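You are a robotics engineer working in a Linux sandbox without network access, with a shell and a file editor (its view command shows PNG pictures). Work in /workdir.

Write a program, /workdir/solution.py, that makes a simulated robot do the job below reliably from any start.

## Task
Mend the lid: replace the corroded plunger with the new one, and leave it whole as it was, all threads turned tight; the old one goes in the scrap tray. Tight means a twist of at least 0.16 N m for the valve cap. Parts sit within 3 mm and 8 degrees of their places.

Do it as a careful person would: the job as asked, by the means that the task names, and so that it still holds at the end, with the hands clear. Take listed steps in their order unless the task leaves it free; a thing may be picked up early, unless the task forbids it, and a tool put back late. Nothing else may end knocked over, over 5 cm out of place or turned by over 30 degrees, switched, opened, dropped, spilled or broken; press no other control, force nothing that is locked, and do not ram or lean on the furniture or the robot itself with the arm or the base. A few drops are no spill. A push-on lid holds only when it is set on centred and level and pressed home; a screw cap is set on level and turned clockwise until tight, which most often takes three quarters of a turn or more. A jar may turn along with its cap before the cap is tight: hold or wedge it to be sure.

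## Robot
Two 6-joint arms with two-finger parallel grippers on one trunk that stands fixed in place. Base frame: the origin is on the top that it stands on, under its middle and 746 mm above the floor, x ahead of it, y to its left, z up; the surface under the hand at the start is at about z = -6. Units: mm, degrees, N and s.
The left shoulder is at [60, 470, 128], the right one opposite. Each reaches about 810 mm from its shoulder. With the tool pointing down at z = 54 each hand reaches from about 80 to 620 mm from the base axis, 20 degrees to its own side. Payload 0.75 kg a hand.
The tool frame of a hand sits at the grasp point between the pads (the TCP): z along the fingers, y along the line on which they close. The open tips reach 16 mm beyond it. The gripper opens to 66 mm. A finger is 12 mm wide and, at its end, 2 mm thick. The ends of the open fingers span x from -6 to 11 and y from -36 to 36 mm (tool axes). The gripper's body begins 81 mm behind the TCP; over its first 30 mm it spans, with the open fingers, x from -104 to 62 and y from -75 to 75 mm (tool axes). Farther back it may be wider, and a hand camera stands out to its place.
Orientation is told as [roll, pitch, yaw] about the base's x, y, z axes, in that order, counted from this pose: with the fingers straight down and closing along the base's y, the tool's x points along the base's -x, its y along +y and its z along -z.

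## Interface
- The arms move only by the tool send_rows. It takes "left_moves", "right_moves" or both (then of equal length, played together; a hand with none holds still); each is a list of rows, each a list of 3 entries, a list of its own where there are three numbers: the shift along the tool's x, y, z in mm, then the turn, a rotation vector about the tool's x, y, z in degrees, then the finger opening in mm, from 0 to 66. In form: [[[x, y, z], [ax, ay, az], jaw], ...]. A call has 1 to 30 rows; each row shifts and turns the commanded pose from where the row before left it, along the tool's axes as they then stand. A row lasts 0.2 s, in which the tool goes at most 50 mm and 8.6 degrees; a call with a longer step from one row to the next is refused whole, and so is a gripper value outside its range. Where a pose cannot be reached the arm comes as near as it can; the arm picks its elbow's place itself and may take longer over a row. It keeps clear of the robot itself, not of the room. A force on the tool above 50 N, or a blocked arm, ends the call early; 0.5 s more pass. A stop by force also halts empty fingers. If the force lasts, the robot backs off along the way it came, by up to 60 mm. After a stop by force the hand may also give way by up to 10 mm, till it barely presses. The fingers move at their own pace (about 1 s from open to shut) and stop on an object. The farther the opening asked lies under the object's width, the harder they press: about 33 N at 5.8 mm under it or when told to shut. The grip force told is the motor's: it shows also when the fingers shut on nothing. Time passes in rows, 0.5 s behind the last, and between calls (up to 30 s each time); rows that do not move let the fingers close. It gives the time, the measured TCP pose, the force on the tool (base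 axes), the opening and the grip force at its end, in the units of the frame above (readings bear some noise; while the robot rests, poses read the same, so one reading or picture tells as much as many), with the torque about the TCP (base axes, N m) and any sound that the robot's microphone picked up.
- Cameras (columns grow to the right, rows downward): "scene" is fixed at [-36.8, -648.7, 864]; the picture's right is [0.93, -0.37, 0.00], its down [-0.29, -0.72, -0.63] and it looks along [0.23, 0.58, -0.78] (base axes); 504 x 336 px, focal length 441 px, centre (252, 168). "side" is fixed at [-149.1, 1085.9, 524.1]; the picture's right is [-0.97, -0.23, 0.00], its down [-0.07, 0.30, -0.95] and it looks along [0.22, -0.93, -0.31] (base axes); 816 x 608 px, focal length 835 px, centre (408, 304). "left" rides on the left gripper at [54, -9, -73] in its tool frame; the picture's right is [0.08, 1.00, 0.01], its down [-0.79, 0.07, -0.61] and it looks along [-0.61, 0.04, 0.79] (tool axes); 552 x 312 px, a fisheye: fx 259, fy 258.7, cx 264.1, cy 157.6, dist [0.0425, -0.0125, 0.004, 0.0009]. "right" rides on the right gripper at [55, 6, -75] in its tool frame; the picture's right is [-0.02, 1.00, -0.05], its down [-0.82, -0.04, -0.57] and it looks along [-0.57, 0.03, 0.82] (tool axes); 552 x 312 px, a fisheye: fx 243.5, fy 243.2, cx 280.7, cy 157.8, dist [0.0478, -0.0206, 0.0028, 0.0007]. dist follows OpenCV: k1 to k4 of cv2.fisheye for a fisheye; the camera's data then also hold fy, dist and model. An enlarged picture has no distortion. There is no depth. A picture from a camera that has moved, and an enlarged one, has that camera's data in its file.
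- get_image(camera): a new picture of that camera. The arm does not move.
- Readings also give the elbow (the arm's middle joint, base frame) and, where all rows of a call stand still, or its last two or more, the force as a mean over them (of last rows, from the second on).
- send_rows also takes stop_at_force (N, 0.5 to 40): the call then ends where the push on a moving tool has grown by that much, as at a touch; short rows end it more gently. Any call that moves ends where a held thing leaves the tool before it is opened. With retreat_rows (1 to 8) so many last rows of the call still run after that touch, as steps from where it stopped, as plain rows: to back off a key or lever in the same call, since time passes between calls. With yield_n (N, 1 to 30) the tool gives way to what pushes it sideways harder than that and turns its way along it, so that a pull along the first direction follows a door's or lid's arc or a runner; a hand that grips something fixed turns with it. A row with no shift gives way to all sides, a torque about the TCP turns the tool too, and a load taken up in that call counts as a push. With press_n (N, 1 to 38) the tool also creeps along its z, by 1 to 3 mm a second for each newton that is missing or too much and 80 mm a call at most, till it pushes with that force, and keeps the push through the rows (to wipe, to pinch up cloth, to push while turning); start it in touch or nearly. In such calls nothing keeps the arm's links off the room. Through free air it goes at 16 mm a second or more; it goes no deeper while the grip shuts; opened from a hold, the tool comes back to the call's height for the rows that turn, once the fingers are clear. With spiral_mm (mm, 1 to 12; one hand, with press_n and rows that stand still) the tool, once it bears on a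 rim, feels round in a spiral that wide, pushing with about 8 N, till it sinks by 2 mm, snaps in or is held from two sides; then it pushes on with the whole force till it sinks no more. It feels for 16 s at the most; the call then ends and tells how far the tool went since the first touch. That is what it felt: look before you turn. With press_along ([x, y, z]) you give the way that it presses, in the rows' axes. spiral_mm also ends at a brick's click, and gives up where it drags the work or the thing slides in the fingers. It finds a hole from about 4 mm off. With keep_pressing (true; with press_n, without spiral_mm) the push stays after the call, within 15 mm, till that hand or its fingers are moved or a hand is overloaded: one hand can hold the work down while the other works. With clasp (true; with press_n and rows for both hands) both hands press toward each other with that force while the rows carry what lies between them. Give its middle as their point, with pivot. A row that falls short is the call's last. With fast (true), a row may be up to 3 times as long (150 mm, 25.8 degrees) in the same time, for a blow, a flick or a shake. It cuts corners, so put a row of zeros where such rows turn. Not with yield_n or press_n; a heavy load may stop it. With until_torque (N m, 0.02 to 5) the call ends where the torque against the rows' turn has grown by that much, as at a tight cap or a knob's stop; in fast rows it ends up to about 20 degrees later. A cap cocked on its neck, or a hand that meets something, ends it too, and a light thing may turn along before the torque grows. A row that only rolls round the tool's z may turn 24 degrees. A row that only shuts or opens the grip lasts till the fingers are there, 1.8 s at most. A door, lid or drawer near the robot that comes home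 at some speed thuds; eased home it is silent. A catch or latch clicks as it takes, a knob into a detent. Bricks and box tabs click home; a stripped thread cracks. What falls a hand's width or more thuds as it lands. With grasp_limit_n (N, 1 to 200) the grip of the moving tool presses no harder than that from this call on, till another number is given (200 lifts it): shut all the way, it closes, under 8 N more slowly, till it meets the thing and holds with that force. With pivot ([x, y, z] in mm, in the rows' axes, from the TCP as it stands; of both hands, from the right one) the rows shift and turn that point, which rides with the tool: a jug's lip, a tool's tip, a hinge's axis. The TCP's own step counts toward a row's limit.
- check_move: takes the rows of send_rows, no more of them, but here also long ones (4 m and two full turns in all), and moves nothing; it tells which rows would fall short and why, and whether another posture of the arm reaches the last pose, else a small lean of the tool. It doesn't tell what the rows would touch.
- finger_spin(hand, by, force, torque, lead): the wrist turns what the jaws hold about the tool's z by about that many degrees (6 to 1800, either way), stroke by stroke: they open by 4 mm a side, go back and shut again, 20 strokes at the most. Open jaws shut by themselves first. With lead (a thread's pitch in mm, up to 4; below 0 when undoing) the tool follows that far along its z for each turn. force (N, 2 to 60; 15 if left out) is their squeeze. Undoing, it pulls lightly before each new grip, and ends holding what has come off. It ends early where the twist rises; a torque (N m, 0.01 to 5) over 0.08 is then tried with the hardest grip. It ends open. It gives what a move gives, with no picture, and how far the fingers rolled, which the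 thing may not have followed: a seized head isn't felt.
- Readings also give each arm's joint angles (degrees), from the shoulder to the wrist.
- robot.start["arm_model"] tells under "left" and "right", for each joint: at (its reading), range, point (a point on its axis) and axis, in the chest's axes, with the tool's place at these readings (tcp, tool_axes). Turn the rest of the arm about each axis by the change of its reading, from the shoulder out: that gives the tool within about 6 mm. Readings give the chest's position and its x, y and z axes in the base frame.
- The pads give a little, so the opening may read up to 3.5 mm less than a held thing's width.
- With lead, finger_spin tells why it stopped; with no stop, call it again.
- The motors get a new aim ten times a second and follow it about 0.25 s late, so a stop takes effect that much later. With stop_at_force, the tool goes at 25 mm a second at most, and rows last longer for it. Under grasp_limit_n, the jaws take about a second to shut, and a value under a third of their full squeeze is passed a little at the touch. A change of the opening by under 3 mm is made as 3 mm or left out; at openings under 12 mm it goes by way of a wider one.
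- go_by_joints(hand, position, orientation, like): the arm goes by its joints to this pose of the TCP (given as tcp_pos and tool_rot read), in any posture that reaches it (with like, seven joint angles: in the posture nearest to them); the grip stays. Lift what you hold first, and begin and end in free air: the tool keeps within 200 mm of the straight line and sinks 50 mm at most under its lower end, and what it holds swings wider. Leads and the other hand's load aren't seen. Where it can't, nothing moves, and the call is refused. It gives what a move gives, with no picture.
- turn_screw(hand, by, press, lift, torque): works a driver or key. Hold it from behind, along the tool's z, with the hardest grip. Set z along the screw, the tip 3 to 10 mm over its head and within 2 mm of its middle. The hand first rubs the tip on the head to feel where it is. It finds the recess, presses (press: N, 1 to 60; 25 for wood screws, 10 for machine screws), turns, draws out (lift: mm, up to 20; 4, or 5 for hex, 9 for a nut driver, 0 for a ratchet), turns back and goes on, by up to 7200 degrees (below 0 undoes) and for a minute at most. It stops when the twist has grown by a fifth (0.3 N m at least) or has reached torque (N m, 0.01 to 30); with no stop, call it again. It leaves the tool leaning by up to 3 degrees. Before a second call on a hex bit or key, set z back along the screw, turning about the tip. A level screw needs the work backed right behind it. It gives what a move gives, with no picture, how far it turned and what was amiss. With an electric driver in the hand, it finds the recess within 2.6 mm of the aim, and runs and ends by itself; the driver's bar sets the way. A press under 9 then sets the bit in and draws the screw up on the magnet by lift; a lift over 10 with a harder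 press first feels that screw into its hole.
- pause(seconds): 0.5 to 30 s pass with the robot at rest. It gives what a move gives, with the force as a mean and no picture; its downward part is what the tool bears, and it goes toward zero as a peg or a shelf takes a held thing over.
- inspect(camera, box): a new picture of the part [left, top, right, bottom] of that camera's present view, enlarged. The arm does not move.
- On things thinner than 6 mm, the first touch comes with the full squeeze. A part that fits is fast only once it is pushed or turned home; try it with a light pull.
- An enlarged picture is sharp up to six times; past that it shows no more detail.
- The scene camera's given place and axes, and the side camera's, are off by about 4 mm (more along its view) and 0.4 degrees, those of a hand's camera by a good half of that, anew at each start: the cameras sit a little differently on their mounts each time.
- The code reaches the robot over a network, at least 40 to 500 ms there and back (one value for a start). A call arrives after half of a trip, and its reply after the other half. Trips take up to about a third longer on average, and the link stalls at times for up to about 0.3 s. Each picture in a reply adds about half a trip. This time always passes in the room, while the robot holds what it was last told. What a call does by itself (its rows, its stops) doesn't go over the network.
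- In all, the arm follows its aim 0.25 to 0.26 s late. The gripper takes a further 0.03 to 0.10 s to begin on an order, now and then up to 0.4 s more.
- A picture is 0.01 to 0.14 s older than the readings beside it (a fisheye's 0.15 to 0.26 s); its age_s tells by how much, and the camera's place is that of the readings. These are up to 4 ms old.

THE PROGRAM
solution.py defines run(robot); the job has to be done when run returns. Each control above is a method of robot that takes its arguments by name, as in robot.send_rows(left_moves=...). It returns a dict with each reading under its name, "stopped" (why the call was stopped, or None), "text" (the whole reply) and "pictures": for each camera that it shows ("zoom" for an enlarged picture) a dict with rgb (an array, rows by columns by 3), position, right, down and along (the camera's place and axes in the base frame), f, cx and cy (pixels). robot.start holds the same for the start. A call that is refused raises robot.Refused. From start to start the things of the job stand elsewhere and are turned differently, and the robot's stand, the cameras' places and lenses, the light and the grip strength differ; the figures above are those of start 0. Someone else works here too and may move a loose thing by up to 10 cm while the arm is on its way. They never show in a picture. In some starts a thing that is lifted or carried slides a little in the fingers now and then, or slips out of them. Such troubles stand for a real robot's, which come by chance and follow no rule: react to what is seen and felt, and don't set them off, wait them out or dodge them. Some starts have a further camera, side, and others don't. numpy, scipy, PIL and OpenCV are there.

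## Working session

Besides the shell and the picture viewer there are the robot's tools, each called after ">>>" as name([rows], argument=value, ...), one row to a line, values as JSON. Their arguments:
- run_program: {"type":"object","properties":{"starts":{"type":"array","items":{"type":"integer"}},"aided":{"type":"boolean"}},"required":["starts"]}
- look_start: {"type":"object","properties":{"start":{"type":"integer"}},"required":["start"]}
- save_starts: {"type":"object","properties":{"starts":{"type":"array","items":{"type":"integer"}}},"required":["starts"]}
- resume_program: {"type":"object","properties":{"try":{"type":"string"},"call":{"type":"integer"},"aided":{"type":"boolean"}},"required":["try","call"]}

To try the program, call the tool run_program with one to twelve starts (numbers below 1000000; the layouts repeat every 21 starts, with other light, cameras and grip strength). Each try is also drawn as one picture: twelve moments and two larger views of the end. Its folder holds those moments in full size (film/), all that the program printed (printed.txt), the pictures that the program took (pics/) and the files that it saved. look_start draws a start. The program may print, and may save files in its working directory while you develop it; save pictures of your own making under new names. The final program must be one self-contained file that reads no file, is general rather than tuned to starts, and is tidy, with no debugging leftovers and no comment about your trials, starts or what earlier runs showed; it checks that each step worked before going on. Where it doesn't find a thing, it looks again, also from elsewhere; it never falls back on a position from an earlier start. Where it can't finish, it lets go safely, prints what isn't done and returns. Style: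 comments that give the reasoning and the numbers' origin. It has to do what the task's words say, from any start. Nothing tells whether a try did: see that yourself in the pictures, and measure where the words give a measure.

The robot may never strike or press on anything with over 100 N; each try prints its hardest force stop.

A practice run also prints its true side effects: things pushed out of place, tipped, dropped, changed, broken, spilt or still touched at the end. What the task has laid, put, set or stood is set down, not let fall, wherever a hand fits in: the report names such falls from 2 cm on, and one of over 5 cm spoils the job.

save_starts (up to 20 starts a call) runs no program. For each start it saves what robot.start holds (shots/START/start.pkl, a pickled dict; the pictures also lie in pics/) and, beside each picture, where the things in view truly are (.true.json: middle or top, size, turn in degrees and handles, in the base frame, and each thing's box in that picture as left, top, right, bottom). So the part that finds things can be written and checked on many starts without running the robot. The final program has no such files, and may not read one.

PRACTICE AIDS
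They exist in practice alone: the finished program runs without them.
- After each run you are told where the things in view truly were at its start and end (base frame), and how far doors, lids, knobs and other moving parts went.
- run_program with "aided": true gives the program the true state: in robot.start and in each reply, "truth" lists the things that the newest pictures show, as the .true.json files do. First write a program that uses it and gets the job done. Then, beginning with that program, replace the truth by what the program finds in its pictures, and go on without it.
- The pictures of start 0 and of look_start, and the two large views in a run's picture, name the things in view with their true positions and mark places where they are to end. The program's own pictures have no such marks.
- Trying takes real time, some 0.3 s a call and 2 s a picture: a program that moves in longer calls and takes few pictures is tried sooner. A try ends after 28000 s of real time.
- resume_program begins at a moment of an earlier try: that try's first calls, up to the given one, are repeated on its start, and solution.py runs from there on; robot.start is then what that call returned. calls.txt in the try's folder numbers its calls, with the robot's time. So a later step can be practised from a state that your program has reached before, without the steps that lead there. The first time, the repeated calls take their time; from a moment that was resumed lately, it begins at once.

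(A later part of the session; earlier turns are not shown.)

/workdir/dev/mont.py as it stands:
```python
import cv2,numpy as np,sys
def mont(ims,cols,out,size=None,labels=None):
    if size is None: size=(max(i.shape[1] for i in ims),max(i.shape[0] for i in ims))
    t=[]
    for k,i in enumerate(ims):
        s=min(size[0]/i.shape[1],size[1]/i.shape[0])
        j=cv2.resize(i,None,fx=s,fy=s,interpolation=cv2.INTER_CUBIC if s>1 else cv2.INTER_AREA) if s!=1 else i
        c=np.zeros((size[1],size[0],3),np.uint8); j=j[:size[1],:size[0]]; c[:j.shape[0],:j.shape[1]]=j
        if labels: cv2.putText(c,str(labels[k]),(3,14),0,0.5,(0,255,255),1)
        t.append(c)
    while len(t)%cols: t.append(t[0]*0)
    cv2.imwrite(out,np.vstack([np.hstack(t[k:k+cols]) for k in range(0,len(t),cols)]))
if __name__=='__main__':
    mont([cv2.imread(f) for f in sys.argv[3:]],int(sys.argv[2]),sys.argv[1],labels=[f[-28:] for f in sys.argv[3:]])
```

```bash
cd /workdir && sed -n 1,290p src/60_job.py
```

```text
class Job(Bench):
    """The repair itself."""

    # Lean and bank for the hand that holds the lid: as far back as leaves its gripper 32 mm over the table.
    TILTS = ((-28.0, 28.0), (-28.0, -28.0), (0.0, 45.0), (0.0, -45.0))
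    TIGHT = 0.28    # N m: the 0.16 that is asked, and three times the 0.04 by which the reading scatters

    def __init__(self, robot):
        super().__init__(robot)
        self.holding = False      # whether one hand is pressing on the lid
        self.slid = np.zeros(3)   # how far the lid has been drawn from its place
        self.tight = False

    def do(self):
        self.find_lid()
        self.find_tray()
        self.find(self.new)
        self.bring(self.cap, TABLE)
        self.bring(self.old, TRAY)
        self.bring(self.new, VALVE)
        for _ in range(4):
            if not self.tight:
                self.bring(self.cap, VALVE)
                try:
                    self.tighten()
                except Trouble as trouble:
                    self.recover(self.cap, trouble)
        if not self.tight:
            raise Trouble("the valve cap does not come tight")
        if self.slid.any():
            self.slide_lid(-self.slid)

    def bring(self, part, goal):
        """Move a part to its goal step by step. Each step starts from where the part has been seen to be."""
        troubles = 0
        for _ in range(30):
            if part.place == goal:
                return
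            dbg('==', part.name, part.place, '->', goal)
            try:
                if part.place == LOST:
                    self.trace(part)
                elif part.place == VALVE:
                    self.take_off(part)
                elif part.place != HELD:
                    self.pick(part)
                elif goal == TABLE or not self.can_deliver(part):
                    self.set_down(part)
                elif goal == TRAY:
                    self.scrap(part)
                else:
                    self.put_on(part)
            except Trouble as trouble:
                troubles += 1
                if troubles > 7:
                    raise
                self.recover(part, trouble)
        raise Trouble(f"the {part.name} cannot be got {goal}")

    def recover(self, part, trouble):
        """Back off after a step that failed, keeping hold of a part that is still in the fingers."""
        print("Trying again:", trouble)
        hand = self.hand
        if hand.held is None or part.place != HELD or hand.width < 4:
            hand.release()
            part.place = LOST if part.place == HELD else part.place
        hand.glide(hand.over(hand.pos), step=10.0)
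        self.leave_lid()
        if isinstance(trouble, LidMoved):
            self.view_lid(hand)
            if part.place == VALVE:
                self.check_valve(part)

    def destination(self, part):
        return self.tray if part is self.old else self.valve()

    def can_deliver(self, part):
        """The hand has to reach, and what goes on the valve has to point along the fingers, within 15 degrees."""
        return self.hand.serves(self.destination(part)) and (part is self.old or self.hand.held.rot[2, 2] < -0.966)

    def check_valve(self, part):
        """See whether the part is on the valve: the lid has to fit the picture better with it than without.
        The camera looks along the lid's radius, as from the side a higher valve looks like a turned lid."""
        hand, pos = self.use(self.hand), self.valve(part.home + part.height) + 30 * UP
        hand.jaw = OPEN
        hand.travel(pos, self.easiest_yaw(part, pos, lambda yaw: 8.0 * heading(yaw) @ self.lid.rot[:, 0]))
        view, rim = self.watch_rim()
        found = []
        for part.place in (LOST, VALVE):
            found.append((self.fit_lid(view, rim, part), (part.place, self.lid)))
        part.place, self.lid = best(found)[1]
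        return part.place == VALVE

    def trace(self, part):
        """Look for a part that is gone. If it fell, it may have landed on the valve."""
        if part.pose or not self.hand.serves(self.valve()) or not self.check_valve(part):
            self.find(part)

    def easiest_yaw(self, part, pos, dislike):
        """The yaw at which the working hand has most room at pos; dislike(yaw) decides among equals."""
        for yaw in sorted(range(0, 360, 10), key=lambda yaw: self.crowding(part, pos, yaw, 0.0) + dislike(yaw)):
            if self.hand.serves(pos, yaw):
                return yaw
        raise Trouble(f"the {self.hand.hand} arm does not reach {pos.round()}")

    def yaw_at_valve(self, part):
        """With the lid lying across the picture, the fingers hide least of it."""
        pos, across = self.valve() + 20 * UP, self.lid.rot[:, 0]
        return self.easiest_yaw(part, pos, lambda yaw: 5 * abs(heading(yaw) @ across) + abs(self.hand.roll(pos, yaw)) / 40)

    def choose_grip(self, part, pose, hands, first_look=False, most=np.inf):
        """The best way to take the part from the table, as (cost, hand, yaw, lean).

        The gripper clears the table from a lean of -40 to one of 50, so one grip can turn a part by a right
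        angle: from its side onto its foot, or from its head onto its side. Other grips only move it."""
        axis, ways = pose.rot[:, 2], []
        for yaw in np.arange(0.0, 360.0, 15.0) if abs(axis[2]) > 0.7 else bearing(axis) + np.arange(0.0, 360.0, 90.0):
            for lean in (0.0, -20.0, 25.0, -40.0, 50.0):
                held = axis @ tool_axes(yaw, lean)
                if first_look or axis[2] > 0.7 or part is self.old:
                    cost = 15.0 + abs(lean) / 2 if lean else 0.0
                elif axis[2] < -0.7:
                    cost = 0.0 if abs(lean) > 30 else 8.0 + abs(lean)
                else:
                    cost = 0.0 if abs(held[1]) < 0.7 and -45 < lean_for(held) < 55 else 8.0 + abs(lean) / 2
                cost += 20.0 * abs(held[1])   # end to end only where a finger cannot get beside it
                if cost < most:
                    pos = part.tcp_for(pose, yaw, lean)
                    cost += self.crowding(part, pos, yaw, lean)
                    ways += [(cost + extra + abs(hand.roll(pos, yaw)) / 100
                              - 3.0 * (abs(wrap(yaw - hand.yaw)) < 8 and lean == hand.lean), hand, yaw, lean, pos)
                             for hand, extra in hands]
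        for cost, hand, yaw, lean, pos in sorted(ways, key=lambda way: way[0]):
            if cost < most and hand.serves(pos, yaw, lean):
                return cost, hand, yaw, lean
        return most, None, 0.0, 0.0

    def pick(self, part):
        """Take a part from the table. It is looked at afresh at each stop, as someone may have moved it."""
        hands = [(hand, 12.0 * (not hand.serves(self.destination(part))) + norm(part.pose.pos - hand.shoulder) / 100)
                 for hand in self.hands]
        for look in range(5):
            cost, hand, yaw, lean = self.choose_grip(part, part.pose, hands, first_look=look == 0, most=150.0)
            dbg('plan', round(cost, 1), hand and hand.hand, yaw, lean)
            if hand is None:
                part.place = LOST
                raise Trouble(f"no hand can get at the {part.name}")
            if look and hand is self.hand and abs(wrap(yaw - hand.yaw)) < 8 and lean == hand.lean:
                break
            self.use(hand).jaw = OPEN
            hand.travel(part.tcp_for(part.pose, yaw, lean) + 40 * UP, yaw, lean)
            self.spot(part)
            if part is self.old and self.in_tray(part):
                part.place = TRAY
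                return
            if lean < 30:
                self.table.see(hand.look(), hand.level, part.pose)
        across = np.ptp(part.pose.hull() @ tool_axes(yaw, lean)[:, 1])
        hand.jaw = min(max(part.opening, across + 18.0), OPEN)
        hand.glide(part.tcp_for(part.pose, yaw, lean) + (part.radius + 14) * UP, yaw, lean, step=5.0)
        self.spot(part)
        pos = part.tcp_for(part.pose, yaw, lean)
        if norm((pos - hand.pos) * FLAT) > 9:
            raise Trouble(f"the {part.name} has moved")
        if abs(part.pose.rot[2, 2]) > 0.7:
            hand.settle(pos)
        else:   # the fingertips have to get under the middle of a part that lies on its side: feel for the table
            hand.settle(pos + 4 * UP)
            hand.lower(pos - 7 * UP)
        hand.grip(part.pose)
        part.place, part.pose = HELD, None
        hand.glide(hand.pos + 30 * UP, step=6.0)
        hand.check_load()

    def choose_spot(self, part, lean):
        """Where and at what yaw to put the held part down, so that it can well be taken again: (TCP, yaw, pose)."""
        hand, taker = self.hand, self.hand_for(self.destination(part))
        taker = hand if hand.serves(self.destination(part)) else taker
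        spots = MIDDLE * FLAT + hand.level * UP + grid((140, 20), (340, 20), (0, 1))
        room = np.minimum(self.table.to_thing[self.table.at(spots)], norm(spots - self.lid.pos) - 75 * self.lid.scale)
        for other in self.parts:
            if other.place == TABLE:
                room = np.minimum(room, norm(spots - other.pose.middle()) - 35)
        costs = np.maximum(50 - room, 0) / 2 + norm(spots - self.destination(part)) / 50
        lowest, choice = 60.0, None
        for spot, cost in sorted(zip(spots[room > 22], costs[room > 22]), key=lambda pair: pair[1]):
            for roll in (0, -30, 30, -60, 60, -90, 90, -120, 120, -145, 145):
                yaw = hand.azimuth(spot) - roll
                pose = hand.held.carried(0.0, tool_axes(yaw, lean))
                pos = spot - pose.middle() * FLAT - pose.hull()[:, 2].min() * UP
                total = cost + self.crowding(part, pos, yaw, lean)
                if total < lowest - 1 and hand.serves(pos, yaw, lean):
                    total += max(self.choose_grip(part, pose.nudged(pos), [(taker, 0.0)], most=8.0)[0] - 2, 0) * 4
                    if total < lowest:
                        lowest, choice = total, (pos, yaw, pose.nudged(pos))
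            if cost > lowest - 1:
                break
        dbg('spot for', part.name, lowest, choice and choice[:2], lean)
        if choice is None:
            raise Trouble(f"there is no room to put the {part.name} down")
        return choice

    def set_down(self, part):
        """Put the held part on the table: on its foot if the wrist can lean so, otherwise on its side."""
        axis = self.hand.held.rot[:, 2]
        lean = lean_for(axis) if abs(axis[1]) < 0.7 else 0.0
        if not -48 < lean < 58:
            lean = np.clip((lean + 175.0) % 180.0 - 85.0, -40.0, 50.0)
        pos, yaw, pose = self.choose_spot(part, lean)
        self.hand.travel(pos + 20 * UP, yaw, lean)
        self.let_down(part, pose.middle(), 0.0)

    def let_down(self, part, point, floor):
        """Lower the held part at point till it touches, let go, and see where it stays."""
        hand, upright = self.hand, self.hand.held.carried(0.0, self.hand.rot).rot[2, 2] > 0.9
        hand.check_load()
        lean = np.clip(lean_for(hand.held.rot[:, 2]), -48.0, 58.0) if upright and not floor else hand.lean
        pose = hand.held.carried(0.0, tool_axes(hand.yaw, lean))
        pos = (point - pose.middle()) * FLAT + (hand.level + floor - pose.hull()[:, 2].min()) * UP
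        hand.settle(pos + 7 * UP, lean=lean, within=3.0)
        if not hand.lower(pos - 14 * UP):
            raise Trouble(f"the {part.name} touches nothing where it should")
        dbg('touch', hand.pos - pos, truth=True)
        part.place, part.pose = TABLE, hand.held.carried(hand.pos, hand.rot)
        hand.release()
        hand.glide(hand.pos + 35 * UP, step=6.0)
        hand.fingers(OPEN)
        self.spot(part, floor)

    def in_tray(self, part):
        """Whether the hand's camera shows the tray's red round the part."""
        view, middle = self.hand.look(), part.pose.middle()
        tray = tray_in(view, self.hand.level, self.lid)
        tones, seen = view.tones(middle + 20 * heading(np.arange(0, 360, 10.0)))
        dbg('in tray', tray, middle, (tones[seen] @ RED > 0.37).mean(), seen.sum())
        return tray is not None and norm(tray - middle) < 75 and (tones[seen] @ RED > 0.37).sum() > 0.45 * seen.sum()

    def scrap(self, part):
        hand = self.hand
        for _ in range(4):   # the tray may have been moved: follow it till the hand is over its middle
            yaw = self.easiest_yaw(part, self.tray + 45 * UP, lambda yaw: abs(wrap(yaw - hand.yaw)) / 40)
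            hand.travel(hand.over(self.tray), yaw)
            tray = tray_in(hand.look(), hand.level, self.lid)
            dbg('tray', tray, truth=True)
            if tray is None:
                self.set_down(part)
                return self.find_tray()
            moved, self.tray = norm((tray - self.tray) * FLAT), tray
            if moved < 15:
                break
        hand.glide(self.tray + 65 * UP, step=15.0)
        self.let_down(part, self.tray, 4.0)   # the tray's floor is 4 thick
        if self.in_tray(part):
            part.place = TRAY

    def reach_round(self, part, yaw):
        """Bring the open fingers round the part on the valve."""
        hand, top = self.hand, part.home + part.height
        if norm(hand.pos - self.valve(top)) < 15:   # they are round it already
            hand.jaw = part.opening
            hand.spin(hand.roll(hand.pos, yaw) - hand.roll(hand.pos, hand.yaw))
        else:
            hand.jaw = OPEN
            hand.travel(self.valve(top) + 30 * UP, yaw)
        self.watch_lid()
        if norm((self.valve() - hand.pos) * FLAT) > 20 and self.holding:
            raise LidMoved("the lid has moved under the hand that holds it")
        if norm((self.valve() - hand.pos) * FLAT) > 10:
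            hand.travel(self.valve(top) + 30 * UP, yaw)
            self.watch_lid()
        if part is self.cap:   # 1 mm off the wrist's axis, so that it turns true and is still well on the pads
            pos = self.valve(top + part.rise) - tool_axes(yaw, 0.0) @ [1.0, 0.0, -1.0]
        else:                  # with the fingertips 4 mm above the seat, or they would take the seat
            pos = self.valve() - tool_axes(yaw, 0.0) @ [2.5, 0.0, TIP + 4.0]
        hand.jaw = part.opening
        dbg('round', (pos - hand.pos) @ hand.rot)
        if norm((pos - hand.pos) * [1.0, 1.0, 0.7]) > 2.8:
            hand.settle(pos, yaw, within=1.5 if part is self.cap else 0.8)

    def lifts_free(self):
        """Lift what the fingers hold on the valve by 9 mm and see that the lid stays down; if not, put it back."""
        hand, pos, before = self.hand, self.hand.pos, self.valve()
        hand.glide(pos + 9 * UP, step=2.0)
        with suppress(LidMoved):
            came = self.watch_rim(tilt=2.0)[1].at([VALVE_X, 0, SEAT_TOP]) - before
            dbg('lift', hand.pos - pos, came, truth=True)
            if (hand.pos - pos)[2] > max(2 * came[2], 3.0):
                return True
        hand.lower(pos + UP)
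        hand.release()
```

```bash
cd /workdir && sed -n 290,540p src/60_job.py; cat dev/tail.py; cat dev/build.sh; ls; ls dev; ls tries 2>/dev/null | tail -20
```

```text
        hand.release()
        return False

    def take_off(self, part):
        if part is self.cap:
            self.unscrew()
        else:
            self.use(self.hand_for(self.valve(), self.destination(part)))
            self.reach_round(part, self.yaw_at_valve(part))
            self.hand.grip(self.on_valve(part))
            if not self.lifts_free():
                raise Trouble(f"the lid comes up with the {part.name}")
        part.place, part.pose = HELD, None
        self.hand.glide(self.hand.pos + (part.mouth - part.home + 2) * UP, step=3.0)
        self.hand.check_load()
        self.leave_lid()

    def press_point(self, angle, attitude):
        """The TCP for the shut fingertips to touch the dome at this angle from the valve, where it is still flat."""
        return self.lid.at(52 * heading(angle) + 15.5 * UP) - TIP * tool_axes(*attitude)[:, 2]

    def plan_hold(self, least):
        """How one hand can hold the lid while the other's wrist has at least so many degrees to roll, with 20 mm
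        between the grippers: (turner, its range of roll, holder, its angle on the lid, its attitude), or None."""
        cap, rolls, ways = self.valve(self.cap.home + self.cap.height), np.arange(-150.0, 151.0, 10.0), []
        shut, opened = hand_balls(0.0), hand_balls(self.cap.opening)
        for turner, holder in [(hand, hand.other) for hand in self.hands if hand.serves(cap)]:
            balls = np.array([opened[:, :3] @ tool_axes(turner.azimuth(cap) - roll, 0.0).T for roll in rolls])
            swept = np.array([stop + balls for stop in (cap, turner.over(cap), turner.before(cap, 50.0))])
            for angle, roll, tilt in product((100, 120, 135, 225, 240, 260), rolls, self.TILTS):
                attitude = (holder.azimuth(self.lid.pos) - roll, *tilt)
                pos, axes = self.press_point(angle, attitude), tool_axes(*attitude)
                cramp = self.crowding(None, pos, *attitude) if axes[1, 2] * holder.sign > 0 else np.inf   # on its own side
                if cramp < 10:
                    gaps = (norm(swept[..., None, :] - pos - shut[:, :3] @ axes.T) - shut[:, 3]).min(3) - opened[:, 3]
                    ends = np.flatnonzero(np.diff(np.r_[0, gaps.min((0, 2)) > 20, 0])).reshape(-1, 2) - [0, 1]
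                    ways += [(last - first - 10 * cramp + abs(wrap(angle)), pos, (turner, (first, last), holder, angle, attitude))
                             for first, last in rolls[ends] if last - first >= least]
        for _, pos, plan in sorted(ways, key=lambda way: -way[0]):
            if plan[2].serves(pos, *plan[4]):
                return plan
        return None

    def better_place(self):
        """The shortest shift over bare table that brings the lid to where both hands can work on it."""
        lid, disc = self.lid, grid((108, 6), (108, 6), (0, 1))
        loose = [part.pose.middle() for part in self.parts if part.place == TABLE]

        def clear(shift, margin):
            ground = disc[norm(disc) < 75 * lid.scale + margin] + shift
            ground = lid.pos + ground[norm(ground) > 75 * lid.scale + 25]
            return (self.table.to_bare[self.table.at(ground)] < 8).all() and all(
                norm(point - lid.pos - shift) > 75 * lid.scale + 20 for point in loose)

        for margin, far, way in product((20, 8), range(20, 161, 20), (0, 20, -20, 40, -40, 60, -60, 90, -90)):
            towards = heading(way - 90.0 * np.sign(lid.pos[1]))
            if all(clear(along * towards, margin) for along in range(10, far + 11, 20)):
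                self.lid = lid.nudged(far * towards)
                plan, self.lid = self.plan_hold(70.0), lid
                if plan:
                    return (far + 10) * towards   # with something to spare
        raise Trouble("there is no room for both hands at the lid")

    def slide_lid(self, shift):
        """Draw the lid over the table by the valve cap."""
        hand = self.use(self.hand_for(self.valve(), self.valve() + shift))
        dbg('slide', shift)
        self.reach_round(self.cap, self.yaw_at_valve(self.cap))
        hand.grip(self.on_valve(self.cap))
        begin = hand.pos
        hand.glide(begin + shift, step=3.0)
        self.lid, self.slid = self.lid.nudged((hand.pos - begin) * FLAT), self.slid + shift
        hand.release()
        hand.glide(hand.pos + 30 * UP, step=6.0)
        self.watch_lid()

    def hold_lid(self):
        """Press the lid onto the table with one hand, since it would turn with the cap long before that is tight.
        The other hand is then the one at work; returns the range in which its wrist may roll."""
        for hand in self.hands:
            if not hand.trued:
                self.use(hand)
        plan = self.plan_hold(40.0)
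        if plan is None:
            self.slide_lid(self.better_place())
            plan = self.plan_hold(40.0)
        if plan is None:
            raise Trouble("there is no room for both hands at the lid")
        turner, rolls, holder, angle, attitude = plan
        dbg('hold', turner.hand, rolls, angle, attitude)
        self.use(holder).jaw = OPEN
        holder.travel(self.press_point(angle, attitude) + 50 * UP, *attitude)
        upright = self.lid   # tilted, a wrist sags otherwise, so what it sees then is right for itself alone
        self.watch_lid()
        pos, self.lid = self.press_point(angle, attitude), upright
        if norm(pos - self.press_point(angle, attitude)) > 25:
            raise LidMoved("the lid is not where it was")
        holder.fingers(0.0)
        holder.settle(pos + 5 * UP, within=2.5)
        if not holder.lower(pos - 10 * UP):
            raise LidMoved("the fingers do not meet the lid")
        holder.push(5.0)
        dbg('holding', holder.pos - pos, holder.force, truth=True)
        self.hand, self.holding = turner, True
        return rolls

    def leave_lid(self):
        """End the hold. The turning hand goes first: beside it the other has no room to straighten up."""
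        if self.holding:
            hand, self.holding = self.hand, False
            hand.travel(hand.before(hand.pos), hand.yaw)
            hand.park()
            self.use(hand)

    def grip_cap(self, roll):
        """Grip the cap for the next stroke. The wrist takes its roll before it comes near the other hand."""
        hand, yaw = self.hand, self.hand.azimuth(self.valve()) - roll
        if norm((hand.pos - self.valve()) * FLAT) > 50:
            hand.travel(hand.before(self.valve()), yaw)
        self.reach_round(self.cap, yaw)
        # A tight cap drags at the other hand's fingertips with 4 N. While it is loose, less keeps the lid from creeping.
        press = 10.0 if self.cap.rise < 2.0 else 5.0
        hand.other.push(press)
        dbg('press', press, hand.other.force, hand.other.pos)
        if hand.other.force[2] < press / 2:
            raise LidMoved("the other hand has lost its hold on the lid")
        hand.grip(self.on_valve(self.cap))

    def unscrew(self):
        """Turn the cap off in strokes. Its thread has a good two and a half turns."""
        first, last = self.hold_lid()
        for turned in np.arange(last - first, 1900.0, last - first):
            self.grip_cap(last)
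            self.hand.spin(-15.0, 4.0)
            dbg('break', self.hand.twist, self.hand.force)
            self.hand.spin(first - last + 15.0, 12.0)
            dbg('stroke', turned, self.hand.twist, self.hand.width, truth=True)
            if turned < 1020.0:
                self.hand.release()
            elif self.lifts_free():
                return
        raise Trouble("the valve cap does not come off")

    def put_on(self, part):
        """Lower the held part onto the valve. The camera judges its place along the tool's x least well,
        so if it lands on the rim, the next tries lie a little to either side along that axis."""
        hand, yaw = self.hand, self.yaw_at_valve(part)

        def tcp(height, aside=0.0):
            axes = tool_axes(yaw, lean_for(hand.held.rot[:, 2]))
            return self.valve(height) + aside * heading(yaw) - axes @ hand.held.pos

        hand.travel(tcp(part.mouth + 22), yaw)
        self.watch_lid()
        for aside in (0.0, 0.0, 1.8, -1.8):
            hand.glide(tcp(part.mouth + 14), yaw, lean_for(hand.held.rot[:, 2]), step=5.0)
            self.watch_lid()
            hand.check_load()
            if not self.can_deliver(part):
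                return
            hand.settle(tcp(part.mouth + 4, aside), yaw, lean_for(hand.held.rot[:, 2]))
            dbg('aligned', hand.pos - tcp(part.mouth + 4, aside), truth=True)
            hand.lower(tcp(part.home - 5, aside))
            dbg('down', hand.pos - tcp(part.home), truth=True)
            if hand.pos[2] < tcp(part.home + 8)[2]:
                break
            hand.glide(hand.pos * FLAT + tcp(part.mouth + 8) * UP, step=3.0)
        else:
            self.set_down(part)   # a new grip may sit better
            raise Trouble(f"the {part.name} does not go onto the valve")
        hand.release()
        part.place = VALVE
        hand.glide(hand.pos + 25 * UP, step=5.0)
        if not self.check_valve(part):
            raise Trouble(f"the {part.name} did not stay on the valve")
        if part is self.new and part.rise > 2.5:
            self.take_off(part)
            raise Trouble(f"the {part.name} does not go right into its seat")

    def twist_after(self, angle):
        self.hand.spin(angle, 6.1)
        return self.hand.twist

    def takes_torque(self, last, idle):
        """One stroke up to the roll last, step by step, till the cap is tight. From the moment that it seats, its
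        torque grows by 0.02 N m a degree, hence the short steps. Where the pads slip first, a steady 0.21 will do."""
        hand, felt = self.hand, [0.0] * 10
        while (left := last - hand.roll(hand.pos, hand.yaw)) > 3.0:
            felt.append(self.twist_after(min(left, 12.0) if max(felt[-2:]) < 0.12 else 2.5) - idle)
            if np.median(felt[-3:]) > self.TIGHT or np.mean(felt[-10:]) > 0.21 < np.mean(felt[-4:]):
                dbg('felt', idle, [round(float(f), 2) for f in felt[10:]], truth=True)
                return True
        dbg('turn', idle, [round(float(f), 2) for f in felt[10:]], truth=True)
        return False

    def tighten(self):
        """Turn the cap on in strokes till it takes the torque, and see that it is right down on its nut."""
        first, last = self.hold_lid()
        hand = self.hand
        idle = np.median([self.twist_after(2.5) for _ in range(11)])   # the wrist's own friction
        for _ in range(int(1500 / (last - first)) + 2):   # it may take a whole turn to find its thread
            self.grip_cap(first)
            hand.push(3.0)
            tight = self.takes_torque(last, idle)
            hand.push(0.0)
            hand.release()
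            if tight:
                break
        else:
            raise Trouble("the valve cap does not take its thread")
        hand.glide(hand.pos + 25 * UP, step=5.0)
        self.leave_lid()
        if not self.check_valve(self.cap) or self.cap.rise > 2.2:
            self.bring(self.cap, TABLE)
            raise Trouble("the valve cap jammed before it was down")
        self.tight = True

    def finish(self):
        """Put down what is still held and take the hands clear."""
        with suppress(Trouble):
            if self.holding and self.cap.place != HELD:
                self.hand.release()
            self.leave_lid()
        for part in self.parts:
            if part.place == HELD:
                with suppress(Trouble):
                    self.set_down(part)
        for hand in self.hands:
            with suppress(Trouble):
                if hand.jaw == 0:
                    hand.release()
                hand.park()


def run(robot):
    job = Job(robot)
    try:
        job.do()
        print("Done: the new plunger is in, the valve cap is tight, and the corroded plunger is in the scrap tray.")
    except (Trouble, robot.Refused) as trouble:
        print(f"Not done: {trouble}.")
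    job.finish()
    if not job.tight:
        print("; ".join(f"the {part.name} is {part.place}" for part in job.parts) + "; the cap has not been tightened.")


import pickle as _pk, os as _os, traceback as _tb, time as _time
np.set_printoptions(precision=1, suppress=True, linewidth=220)
_G = {}
class Spy:
    def __init__(s, r):
        s.r = r; s.start = r.start; s.Refused = r.Refused; s.truth = {}; s.n = 0; s.t = 0; s.np = 0; s.fresh = False; s.log = []
        s._t(r.start)
    def _t(s, o):
        for t in o.get('truth', []) or []: s.truth[t['name']] = t
    def __getattr__(s, n):
        f = getattr(s.r, n)
        def g(**k):
            o = f(**k); s.n += 1; s._t(o); s.t = o.get('time', s.t); s.np += bool(o.get('pictures'))
            s.log.append((n, k, {a: b for a, b in o.items() if a != 'pictures'}))
            x = [l for l in o['text'].split('\n') if not l.startswith(('left_', 'right_', 'chest', 'time', 'left joints', 'right joints'))] if n == 'send_rows' else []
            if x: dbg('!!', ' / '.join(x)[:220])
            return o
        return g
def dbg(*a, pic=None, truth=False, quiet=False):
    s = _G['spy']; f = _G['f']
    t = ''
    if truth and s.truth:
        T = {k: '%s%s y%d t%d' % (k, np.array(s.truth[n]['centre']).astype(int).tolist(), s.truth[n]['yaw'], s.truth[n]['tilt']) for k, n in (('L', 'aluminium cooker lid'), ('C', 'valve cap'), ('O', 'corroded plunger'), ('N', 'new plunger'), ('T', 'scrap tray')) if n in s.truth}
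        t = ' '.join(v.replace(', ', ',') for k, v in T.items() if _G.get(k) != v); _G.update(T); t = t and '  T: ' + t
    if not quiet: print(s.n, '%.0fs' % s.t, *[round(float(x), 2) if isinstance(x, (float, np.floating)) else x for x in a], t, file=f); f.flush()
    if pic:
        v = pic[0]
        _G['pics'].append((s.n, a[0], cv2.imencode('.png', v.rgb)[1], cv2.imencode('.png', v.clear)[1], v.eye, v.axes, v.focal, v.centre, v.bend,
                           [p and (p.shape.pieces, p.shape.rings, p.shape.lines, p.pos, p.rot, p.scale) for p in pic[1:]], dict(s.truth)))
_run = run
_print = print
def print(*a, **k):
    _print(*a, **k)
    if 'file' not in k: dbg('PRINT', *a)
def run(robot):
    s = _G['spy'] = Spy(robot); _G['f'] = open('dbg.txt', 'w'); _G['pics'] = []; t = _time.process_time()
    _pk.dump({k: v for k, v in robot.start.items()}, open('start.pkl', 'wb'))
    try: _run(s)
    except Exception: print(_tb.format_exc()[-900:])
    finally:
        dbg('END', s.np, 'pics, cpu', round(_time.process_time() - t), truth=True)
        _pk.dump(_G['pics'], open('pics.pkl', 'wb')); _pk.dump(s.log, open('calls.pkl', 'wb'))
#!/bin/bash
cd /workdir
if [ "$1" = final ]; then cat src/*.py | grep -v '^ *dbg(' > solution.py; else cat src/*.py $1 dev/tail.py > solution.py; fi
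python -c "import ast;ast.parse(open('/workdir/solution.py').read())"; wc -l solution.py
dev
pics
runs
shots
solution.py
src
start0
a.png
an1.py
an2.py
b.png
base.py
build.sh
calls.py
e1.py
e10.py
e11.py
e12.py
e13.py
e14.py
e15.py
e2.py
e3.py
e4.py
e5.py
e6.py
e7.py
e8.py
e9.py
ed.py
fit0.py
g1.py
g2.py
g3.py
h1.py
h2.py
h3.py
h4.py
j2.py
j3.py
joints.py
lst.py
meas.py
mont.py
off.py
show.py
spy.py
src_026
tail.py
w1.py
```

```bash
cd /workdir && cat dev/show.py; cat dev/off.py; ls runs | tail -30; grep -n "spot valve" runs/027_start3/dbg.txt
```

```text
# show.py start:sel[,sel] ...   sel = tag or call number
exec(open('/workdir/dev/off.py').read())
I=[];L=[]
for a in sys.argv[1:]:
    k,sel=a.split(':'); sel=sel.split(',')
    for n,tag,v,P,T in pics(rundir(k)):
        if tag in sel or str(n) in sel or sel==['']: I.append(draw(v,*([] if 'raw' in sel else P))); L.append(f'{k} {n} {tag}')
c=min(len(I),int(np.ceil((len(I)*2)**.5))); w=min(480,1600//c); mont(I,c,'/workdir/dev/a.png',size=(w,w),labels=L); print(len(I))
import sys,pickle,glob,os; sys.path.insert(0,'/workdir/dev')
from mont import mont
for f in sorted(glob.glob('/workdir/src/*.py')): exec(compile(open(f).read(),f,'exec'))
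from scipy.optimize import least_squares
np.set_printoptions(precision=2,suppress=True,linewidth=220)
def loadlog(d):
    L=[l[:3] for l in pickle.load(open(d+'/log.pkl','rb'))]
    for n,k,o in L:
        for p in (o.get('pictures') or {}).values():
            if p['rgb'].ndim<3: p['rgb']=cv2.imdecode(p['rgb'],1)
    return L
def draw(v,*poses,mask=False):
    im=v.rgb[:,:,::-1].copy()
    if mask: im[v.clear==0]=im[v.clear==0]//2+np.array([60,0,0],np.uint8)
    for p,c in zip(poses,[(0,255,0),(255,0,255),(0,255,255),(255,255,0)]*9):
        if p is None: continue
        for u in v.project(p if isinstance(p,np.ndarray) else p.outline(v)[0]):
            if abs(u).max()<1e4: cv2.circle(im,tuple(np.round(u*4).astype(int).tolist()),3,c,-1,cv2.LINE_AA,2)
    return im
def rd(o,h): return np.array(o[h+'_tcp_pos']),Rotation.from_euler('xyz',o[h+'_tool_rot'],degrees=True).as_matrix()@TOOL_DOWN
class Fake:
    def __init__(s,st): s.start=st
def dataset(d):
    """views of a logged run: list of dict(cam,kind,view,truth,hand state)"""
    L=loadlog(d); f=Fake(L[0][2]); H={h:Hand(f,h) for h in('left','right')}; T={t['name']:t for t in L[0][2].get('truth') or []}; out=[]
    for h in H:
        for n,k,o in L[::-1]:
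            if n=='inspect' and k['camera']==h:
                sn=H[h].snap; H[h].snap=lambda *a,o=o:o['pictures']['zoom']; H[h].find_eye(); H[h].snap=sn; break
    for i,(n,k,o) in enumerate(L[1:],1):
        T={**T,**{t['name']:t for t in o.get('truth') or []}}
        for h in H:
            if h+'_tcp_pos' in o: H[h].note(o)
        if n in('get_image','inspect'):
            c=k['camera']; p=o['pictures'][c if n=='get_image' else 'zoom']
            out.append(dict(i=i,cam=c,zoom=n=='inspect',pic=p,v=H[c].view_of(p) if c in H else View(p),T=T,w=H[c].width if c in H else 0,q=H[c].q if c in H else 0))
    return H,out

RUNS=[1,2,3,4,5,6,7,8,9,10,12,17]
import time
def dbg(*a,**k): pass
def pics(d):
    out=[]
    for n,tag,rgb,clear,eye,axes,focal,centre,bend,poses,T in pickle.load(open(d+'/pics.pkl','rb')):
        v=View(dict(rgb=cv2.imdecode(rgb,1),f=focal[0],fy=focal[1],cx=centre[0]+.5,cy=centre[1]+.5,dist=bend,model='fisheye' if bend is not None else ''),eye,axes); v.clear=cv2.imdecode(clear,0)
        out.append((n,tag,v,[p and Pose(Shape(*p[:3]),*p[3:]) for p in poses],T))
    return out
def rundir(a): return sorted(glob.glob(f'/workdir/runs/{a}' if '_' in a else f'/workdir/runs/*_start{a}'))[-1]
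016_start0
017_start0
018_start0
019_start1
019_start10
019_start12
019_start17
019_start2
019_start3
019_start4
019_start5
019_start6
019_start7
019_start8
019_start9
020_start2
021_start2
022_start2
023_start2
024_start2
025_start2
025_start3
025_start5
026_start2
026_start3
026_start5
027_start12
027_start3
027_start5
027_start9
62:170 265s spot valve cap 0.46 [ 246.5 -100.7    9.7] [ 0. -0.  1.] level -5.7   T: C[244,-100,9] y93 t0
92:279 417s spot valve cap 0.5 [ 246.7 -100.5   10. ] [0. 0. 1.] level -5.7 
94:282 419s spot valve cap 0.66 [ 246.5 -100.4   10. ] [0. 0. 1.] level -5.7 
111:339 488s spot valve cap 0.42 [ 291.8 -100.8    5.9] [-1.  -0.3  0. ] level -5.7 
113:342 491s spot valve cap 0.47 [ 292.9 -100.8    7.2] [ 1.   0.3 -0. ] level -5.7 
117:348 501s spot valve cap 0.54 [291.7 -99.    7.7] [-0.9 -0.3  0. ] level -5.7 
119:355 517s spot valve cap 0.39 [297.8 -91.3   6.3] [ 1.   0.3 -0. ] level -5.7 
121:361 532s spot valve cap 0.37 [293.1 -99.5   8.2] [ 1.   0.2 -0. ] level -5.7 
123:364 535s spot valve cap 0.43 [291.6 -99.7   6.4] [-1.  -0.3  0. ] level -5.7 
127:370 544s spot valve cap 0.38 [ 292.5 -101.8    7. ] [-1.  -0.2  0. ] level -5.7 
129:373 546s spot valve cap 0.51 [ 291.4 -100.9    5.7] [-1.  -0.3 -0. ] level -5.7 
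136:414 600s spot valve cap 0.47 [  68.3 -120.2    7.3] [-0.9 -0.5  0. ] level -5.7   T: C[64,-123,6] y125 t88
139:419 611s spot valve cap 0.66 [  67.9 -121.9    7.1] [-0.9 -0.5  0. ] level -5.7 
141:425 620s spot valve cap 0.47 [  67.2 -109.4    7.7] [ 0.9  0.5 -0. ] level -5.7 
143:431 630s spot valve cap 0.57 [  68.1 -122.5    6.8] [-0.9 -0.5  0. ] level -5.7 
145:438 640s spot valve cap 0.44 [  68.2 -108.8    8.6] [-0.9 -0.5 -0. ] level -5.7 
147:440 642s spot valve cap 0.34 [  64.6 -111.5    8.4] [-0.9 -0.5 -0. ] level -5.7 
154:479 700s spot valve cap 0.72 [ 244.  -120.2   12.5] [-0. -0.  1.] level -5.7 
157:484 711s spot valve cap 0.49 [ 245.1 -126.8    9.9] [-0. -0.  1.] level -5.7 
159:487 714s spot valve cap 0.79 [ 244.2 -126.9    9.9] [-0.  0.  1.] level -5.7 
```

>>> run_program(starts=[9,12,2,14], aided=true)

```text
start 9: the program ran to its end; ended at 942 s after 642 calls; force stops 0; side effects: none; picture: runs/028_start9/film.png
truly, at the start (base frame, mm): aluminium cooker lid middle [132.0, 182.0, 18.0], turned -69.0 degrees; vent weight middle [118.0, 218.0, 34.0], turned -69.0 degrees; new plunger middle [14.0, 322.0, 11.0], turned 72.0 degrees; valve cap middle [146.0, 146.0, 41.0], turned -69.0 degrees; scrap top [217.0, 10.0, 0.0], turned -81.0 degrees; lidless cooker pot middle [494.0, -342.0, 76.0], turned -125.0 degrees; lid leaflet middle [387.0, 245.0, 137.0], turned -76.0 degrees
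truly, at the end (base frame, mm): aluminium cooker lid middle [140.0, 164.0, 18.0], turned -75.0 degrees; vent weight middle [130.0, 201.0, 34.0], turned -75.0 degrees; new plunger middle [150.0, 126.0, 39.0], turned -2.0 degrees; valve cap middle [150.0, 126.0, 41.0], turned -147.0 degrees; corroded plunger middle [223.0, 13.0, 14.0], turned -71.0 degrees; scrap top [218.0, 9.0, 0.0], turned -81.0 degrees; lid leaflet middle [387.0, 245.0, 137.0], turned -76.0 degrees; lidless cooker pot middle [494.0, -342.0, 76.0], turned -125.0 degrees
Trying again: the new plunger does not go right into its seat
Trying again: the new plunger does not go right into its seat
Done: the new plunger is in, the valve cap is tight, and the corroded plunger is in the scrap tray.

start 12: the program ran to its end; ended at 808 s after 600 calls; force stops 0; side effects: none; picture: runs/028_start12/film.png
truly, at the start (base frame, mm): aluminium cooker lid middle [125.0, -152.0, 16.0], turned -85.0 degrees; vent weight middle [122.0, -117.0, 31.0], turned -85.0 degrees; new plunger middle [108.0, 214.0, 12.0], turned -92.0 degrees; valve cap middle [128.0, -188.0, 37.0], turned -85.0 degrees; scrap top [179.0, -324.0, 0.0], turned -94.0 degrees; lidless cooker pot middle [506.0, -524.0, 77.0], turned -69.0 degrees; scrap tray middle [179.0, -324.0, 7.0], turned -94.0 degrees; lid leaflet middle [483.0, -40.0, 134.0], turned -87.0 degrees
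truly, at the end (base frame, mm): aluminium cooker lid middle [134.0, -158.0, 16.0], turned -80.0 degrees; vent weight middle [128.0, -123.0, 31.0], turned -81.0 degrees; new plunger middle [140.0, -192.0, 35.0], turned 10.0 degrees; valve cap middle [140.0, -192.0, 37.0], turned -29.0 degrees; corroded plunger middle [184.0, -333.0, 14.0], turned -84.0 degrees; scrap top [179.0, -324.0, 0.0], turned -94.0 degrees; scrap tray middle [179.0, -324.0, 7.0], turned -94.0 degrees; lidless cooker pot middle [506.0, -524.0, 77.0], turned -69.0 degrees
Done: the new plunger is in, the valve cap is tight, and the corroded plunger is in the scrap tray.

start 2: the program ran to its end; ended at 889 s after 616 calls; force stops 0; side effects: none; picture: runs/028_start2/film.png
truly, at the start (base frame, mm): aluminium cooker lid middle [190.0, 63.0, 14.0], turned -97.0 degrees; vent weight middle [195.0, 99.0, 30.0], turned -97.0 degrees; new plunger middle [223.0, 215.0, 7.0], turned -101.0 degrees; valve cap middle [186.0, 26.0, 37.0], turned 116.0 degrees; scrap top [67.0, -163.0, -3.0], turned -103.0 degrees; lid leaflet middle [438.0, 39.0, 135.0], turned -110.0 degrees; scrap tray middle [67.0, -163.0, 4.0], turned -103.0 degrees; lidless cooker pot middle [376.0, -412.0, 77.0], turned -80.0 degrees
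truly, at the end (base frame, mm): aluminium cooker lid middle [210.0, 34.0, 14.0], turned -100.0 degrees; vent weight middle [217.0, 70.0, 30.0], turned -100.0 degrees; new plunger middle [204.0, -2.0, 34.0], turned -39.0 degrees; valve cap middle [204.0, -2.0, 36.0], turned -88.0 degrees; corroded plunger middle [68.0, -169.0, 11.0], turned -97.0 degrees; scrap top [67.0, -162.0, -3.0], turned -103.0 degrees; lidless cooker pot middle [376.0, -412.0, 77.0], turned -80.0 degrees; scrap tray middle [67.0, -162.0, 4.0], turned -103.0 degrees
Trying again: the other hand has lost its hold on the lid
Done: the new plunger is in, the valve cap is tight, and the corroded plunger is in the scrap tray.

start 14: the program ran to its end; ended at 761 s after 490 calls; force stops 0; side effects: none; picture: runs/028_start14/film.png
truly, at the start (base frame, mm): aluminium cooker lid middle [164.0, 88.0, 16.0], turned -169.0 degrees; vent weight middle [202.0, 95.0, 33.0], turned -169.0 degrees; new plunger middle [86.0, 285.0, 9.0], turned -4.0 degrees; valve cap middle [126.0, 81.0, 40.0], turned -79.0 degrees; scrap top [131.0, -157.0, -1.0], turned -108.0 degrees; lidless cooker pot middle [474.0, -339.0, 75.0], turned -99.0 degrees; lid leaflet middle [436.0, 54.0, 135.0], turned -93.0 degrees
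truly, at the end (base frame, mm): aluminium cooker lid middle [164.0, 86.0, 16.0], turned -173.0 degrees; vent weight middle [202.0, 91.0, 33.0], turned -172.0 degrees; new plunger middle [125.0, 81.0, 37.0], turned 91.0 degrees; valve cap middle [126.0, 81.0, 40.0], turned 1.0 degrees; corroded plunger middle [131.0, -158.0, 13.0], turned -168.0 degrees; scrap top [131.0, -157.0, -1.0], turned -108.0 degrees; lidless cooker pot middle [474.0, -339.0, 75.0], turned -99.0 degrees; scrap tray middle [131.0, -157.0, 6.0], turned -108.0 degrees; lid leaflet middle [444.0, 56.0, 135.0], turned -92.0 degrees
Done: the new plunger is in, the valve cap is tight, and the corroded plunger is in the scrap tray.
```

```bash
cd /workdir && grep -E "hold|press|felt|stroke|PRINT|!!|turn |break|lift" runs/028_start2/dbg.txt | cut -c1-230
```

```text
37 48s hold right (np.float64(-20.0), np.float64(150.0)) 225 (np.float64(-181.9733005243629), -28.0, 28.0) 
57 87s holding [ 1.  -1.5  3.4] [-0.8 -1.5  5.8]   T: L[192,60,14] y-97 t0 C[187,23,37] y116 t0
69 106s press 10.0 [ 0.2  3.5 10.6] [157.8 118.9  24.5] 
71 109s break -0.18 [1.2 0.8 5. ] 
72 112s stroke 170.0 -0.14 27.5   T: C[187,22,38] y-76 t0 O[187,22,34] y-97 t0
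82 126s press 10.0 [-1.5  2.2 15. ] [157.8 119.1  24.2] 
84 129s break -0.16 [ 3.3 12.7  0.2] 
85 133s stroke 340.0 -0.12 26.6   T: L[191,58,14] y-98 t0 C[186,22,39] y93 t0 O[186,22,34] y-98 t0
89 139s press 10.0 [-1.6  3.4 11.7] [157.6 118.9  24.2] 
91 142s break -0.1 [ 0.9  2.8 -0.3] 
92 146s stroke 510.0 -0.13 27.7   T: L[191,58,14] y-99 t0 C[185,21,39] y-98 t0 O[185,21,34] y-99 t0
96 152s press 5.0 [-1.1 -0.5  7.4] [157.8 118.4  24.1] 
98 155s break -0.09 [1.1 5.3 0. ] 
99 158s stroke 680.0 -0.19 27.7   T: L[192,57,14] y-99 t0 C[186,21,40] y71 t0 O[186,21,34] y-99 t0
103 165s press 5.0 [ 0.1 -1.4  6.3] [158.2 118.6  24.1] 
105 168s break -0.18 [1.8 7.3 0.3] 
106 172s stroke 850.0 -0.19 26.6   T: C[187,21,41] y-120 t0 O[187,21,34] y-99 t0
110 178s press 5.0 [-1.3 -1.1  6.4] [158.  118.8  24.1] 
112 181s break -0.14 [ 2.6  8.8 -0.2] 
113 185s stroke 1020.0 -0.19 27.4   T: L[193,57,14] y-98 t0 C[187,21,42] y51 t0 O[187,21,34] y-98 t0
115 187s lift [-0.2 -0.8  4.7] [ 1.2 -0.1  0.2]   T: C[187,20,46] y51 t1
167 265s lift [ 3.5 -2.4  6.3] [ 1.7 -3.1  0.7]   T: L[194,54,14] y-97 t0 O[190,17,40] y-98 t1
312 448s hold right (np.float64(-20.0), np.float64(150.0)) 225 (np.float64(-181.56675563580097), -28.0, 28.0) 
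330 484s holding [-0.7 -0.5  3.1] [-1.1 -2.   6. ]   T: L[198,49,14] y-95 t0 C[194,13,41] y54 t0 N[195,12,34] y-34 t0
352 512s press 5.0 [-1.7 -0.9  8.2] [161.3 106.9  24.5] 
369 532s turn 0.12 [-0.04, 0.01, 0.03, 0.01, -0.05, 0.02, 0.01, 0.04, 0.02, 0.02, 0.02, -0.01, -0.03, 0.01, 0.07]   T: L[199,48,14] y-95 t0 C[196,11,41] y-112 t0 N[196,11,34] y-34 t0
374 540s press 5.0 [0.3 1.4 8.2] [161.2 106.9  23.8] 
391 560s turn 0.12 [0.05, 0.01, -0.02, 0.02, 0.02, 0.0, 0.01, 0.04, 0.03, 0.03, 0.0, 0.0, 0.01, 0.01, 0.0]   T: L[204,42,15] y-97 t1 C[199,5,41] y71 t1 N[200,4,35] y-36 t1
402 576s press 5.0 [ 0.8 -0.2  1.3] [161.5 110.2  17.3] 
402 576s PRINT Trying again: the other hand has lost its hold on the lid 
422 614s hold right (np.float64(-20.0), np.float64(150.0)) 225 (np.float64(-180.97045057286897), -28.0, 28.0) 
442 652s holding [-0.2 -0.5  2.8] [-2.1  2.1  5.9]   T: L[207,37,14] y-98 t0 C[202,0,40] y71 t0 N[202,0,34] y-36 t0
464 680s press 5.0 [-0.7 -0.7  7.2] [172.2  96.5  24.4] 
481 700s turn 0.13 [0.03, 0.0, -0.02, -0.07, 0.02, -0.04, -0.02, 0.01, 0.0, 0.01, 0.06, 0.02, 0.03, 0.03, 0.05]   T: C[202,0,39] y-103 t0 N[202,0,34] y-37 t0
494 718s press 5.0 [ 0.  -0.8  5.9] [172.3  96.6  24.3] 
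511 738s turn 0.13 [-0.02, -0.01, -0.01, -0.05, -0.05, 0.02, 0.03, 0.0, 0.01, -0.02, 0.04, 0.02, 0.01, 0.0, 0.03]   T: L[208,37,14] y-97 t0 C[203,0,39] y87 t0 N[203,0,34] y-36 t0
516 746s press 5.0 [-0.8 -1.   6.7] [172.3  96.6  24.3] 
533 766s turn 0.13 [0.04, -0.01, -0.05, -0.02, -0.03, 0.0, -0.03, 0.04, -0.02, -0.01, -0.01, 0.07, -0.02, 0.04, 0.01]   T: L[209,38,14] y-97 t0 C[204,1,38] y-79 t0 N[205,0,34] y-35 t0
538 774s press 5.0 [ 0.  -0.6  5.4] [172.2  96.5  24.3] 
555 794s turn 0.13 [0.02, 0.04, 0.02, 0.04, 0.03, 0.01, 0.03, -0.03, 0.0, 0.01, 0.0, -0.03, -0.02, 0.02, 0.02]   T: L[209,36,14] y-97 t0 C[205,0,37] y106 t0 N[205,-1,34] y-36 t0
560 802s press 5.0 [-0.4 -1.8  8. ] [172.1  97.   23.4] 
577 823s turn 0.13 [-0.01, -0.02, -0.04, 0.0, -0.05, 0.03, -0.01, 0.01, -0.02, 0.0, 0.02, 0.01, -0.05, 0.09, 0.06]   T: L[210,37,14] y-96 t0 C[206,0,36] y-67 t0 N[207,0,34] y-35 t0
582 831s press 10.0 [-0.5  3.8 12.2] [172.4  96.6  23.1] 
593 843s felt 0.13 [0.12, 0.15, 0.16, 0.28, 0.24, 0.11, -0.05, 0.44, 0.55]   T: L[210,34,14] y-100 t0 C[204,-2,36] y-88 t0 N[204,-3,34] y-38 t0
611 879s PRINT Done: the new plunger is in, the valve cap is tight, and the corroded plunger is in the scrap tray. 
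```

```bash
cd /workdir && grep -n "" runs/028_start9/dbg.txt | sed -n '/== new plunger/,/== valve cap on the table/p' | cut -c1-200 | head -70
```

```text
65:193 320s == new plunger on the table -> on the valve 
66:193 320s plan 2.2 left 270.0 0.0 
67:197 329s spot new plunger 0.93 [ 11.6 326.1   9.7] [-0. -0.  1.] level -3.7 
68:198 329s plan -0.7 left 270.0 0.0 
69:200 332s spot new plunger 0.87 [ 12.4 326.8   9.7] [-0. -0.  1.] level -3.7 
70:206 340s grip 13.5 15.03 [ 2.2 -0.3 32.6] [ 0.  0. -1.] 
71:208 341s load [ 2.2 -0.  32.6] -> [ 1.6  0.2 33.4] [-0.2 -0.3] 0.79 [0.5 0.5 0.5 0.5 0.6 0.8 0.6 0.6 0.4 0.3 0.3] 
72:208 341s == new plunger in a hand -> on the valve 
73:212 348s lid 0.95 0.84 valve [104.7  94.4  38. ] yaw -68.1 rise 0.0   T: N[106,86,79] y3 t1
74:214 350s lid 0.83 0.81 valve [105.   94.2  37.9] yaw -68.0 rise 0.0   T: N[106,91,69] y3 t1
75:215 350s load [ 1.6  0.2 33.4] -> [ 1.8  0.2 33.1] [-0.2 -0.3] 0.86 [0.4 0.4 0.4 0.5 0.6 0.9 0.6 0.6 0.4 0.3 0.2] 
76:223 361s aligned [-0.2 -0.1  0.3]   T: N[106,91,59] y2 t2
77:237 377s down [ 0.  -1.9 -0.5]   T: L[93,125,18] y-70 t0 N[106,89,39] y2 t2
78:244 387s lid 0.89 0.59 valve [104.6  91.6  37.8] yaw -68.2 rise 0.0   T: N[106,89,39] y2 t0
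79:244 387s lid 0.89 0.79 valve [104.6  91.5  37.6] yaw -68.2 rise 2.8 
80:248 394s lid 0.84 0.73 valve [105.2  91.7  37.9] yaw -68.1 rise 0.0 
81:248 394s round [-1.2 -1.6 24.6] 
82:255 403s grip 13.5 15.12 [ 3.   0.6 30.4] [ 0.  0. -1.] 
83:257 405s lift [-0.6  1.3  6.4] [-0.6  2.   0.8]   T: L[92,127,18] y-70 t0 N[105,91,45] y3 t1
84:259 408s load [ 3.  -0.  30.4] -> [ 3.1 -0.1 34. ] [0.2 0.5] 0.86 [0.4 0.4 0.4 0.4 0.6 0.8 0.5 0.5 0.5 0.3 0.3] 
85:259 408s PRINT Trying again: the new plunger does not go right into its seat 
86:260 410s == new plunger in a hand -> on the valve 
87:262 411s lid 0.95 0.83 valve [104.2  93.8  37.9] yaw -68.1 rise 0.0   T: L[92,128,18] y-70 t0 N[106,88,78] y3 t0
88:264 413s lid 0.86 0.8 valve [104.5  94.   38. ] yaw -68.1 rise 0.0   T: N[104,89,70] y3 t0
89:265 413s load [ 3.1 -0.1 34. ] -> [ 3.1 -0.  33.9] [0.3 0.3] 0.85 [0.4 0.4 0.4 0.5 0.6 0.9 0.6 0.6 0.4 0.3 0.2] 
90:273 423s aligned [0.4 0.1 0.1]   T: N[106,90,59] y3 t1
91:288 440s down [-0.  -2.6 -0.4]   T: L[93,124,18] y-70 t0 N[105,88,39] y3 t2
92:295 451s lid 0.89 0.57 valve [104.3  90.5  37.9] yaw -68.3 rise 0.0   T: N[105,88,39] y3 t0
93:295 451s lid 0.89 0.76 valve [104.3  90.4  37.8] yaw -68.4 rise 2.8 
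94:299 457s lid 0.86 0.76 valve [104.9  90.5  38.2] yaw -68.1 rise 0.0 
95:299 457s round [-2.1 -2.1 24.6] 
96:306 467s grip 13.5 15.19 [ 3.5 -0.4 31.5] [ 0.  0. -1.] 
97:308 469s lift [-0.2  0.5  7.6] [-0.3  1.4  0.3]   T: L[92,125,18] y-70 t0 N[106,88,46] y3 t1
98:310 471s load [ 3.5 -0.  31.5] -> [ 3.6 -0.1 35.3] [-0.3  0.4] 0.86 [0.3 0.3 0.3 0.4 0.6 0.8 0.6 0.6 0.5 0.4 0.4] 
99:310 471s PRINT Trying again: the new plunger does not go right into its seat 
100:311 473s == new plunger in a hand -> on the valve 
101:313 474s lid 0.96 0.85 valve [104.4  91.4  37.9] yaw -68.2 rise 0.0   T: N[107,86,79] y3 t0
102:315 477s lid 0.89 0.85 valve [104.5  91.4  38. ] yaw -68.1 rise 0.0   T: N[107,86,71] y3 t0
103:316 477s load [ 3.6 -0.1 35.3] -> [ 3.5 -0.2 35.4] [-0.2  0.7] 0.86 [0.4 0.4 0.4 0.5 0.6 0.9 0.5 0.5 0.3 0.3 0.3] 
104:323 486s aligned [0.3 0.5 0.9]   T: N[106,88,59] y3 t1
105:338 503s down [ 0.2 -2.2 -0.6]   T: L[92,123,18] y-70 t0 N[105,86,39] y3 t1
106:345 513s lid 0.89 0.55 valve [104.   88.9  37.9] yaw -68.5 rise 0.0   T: N[105,86,39] y3 t0
107:345 513s lid 0.89 0.75 valve [104.1  88.8  37.7] yaw -68.4 rise 1.4 
108:345 513s == valve cap on the table -> on the valve 
```

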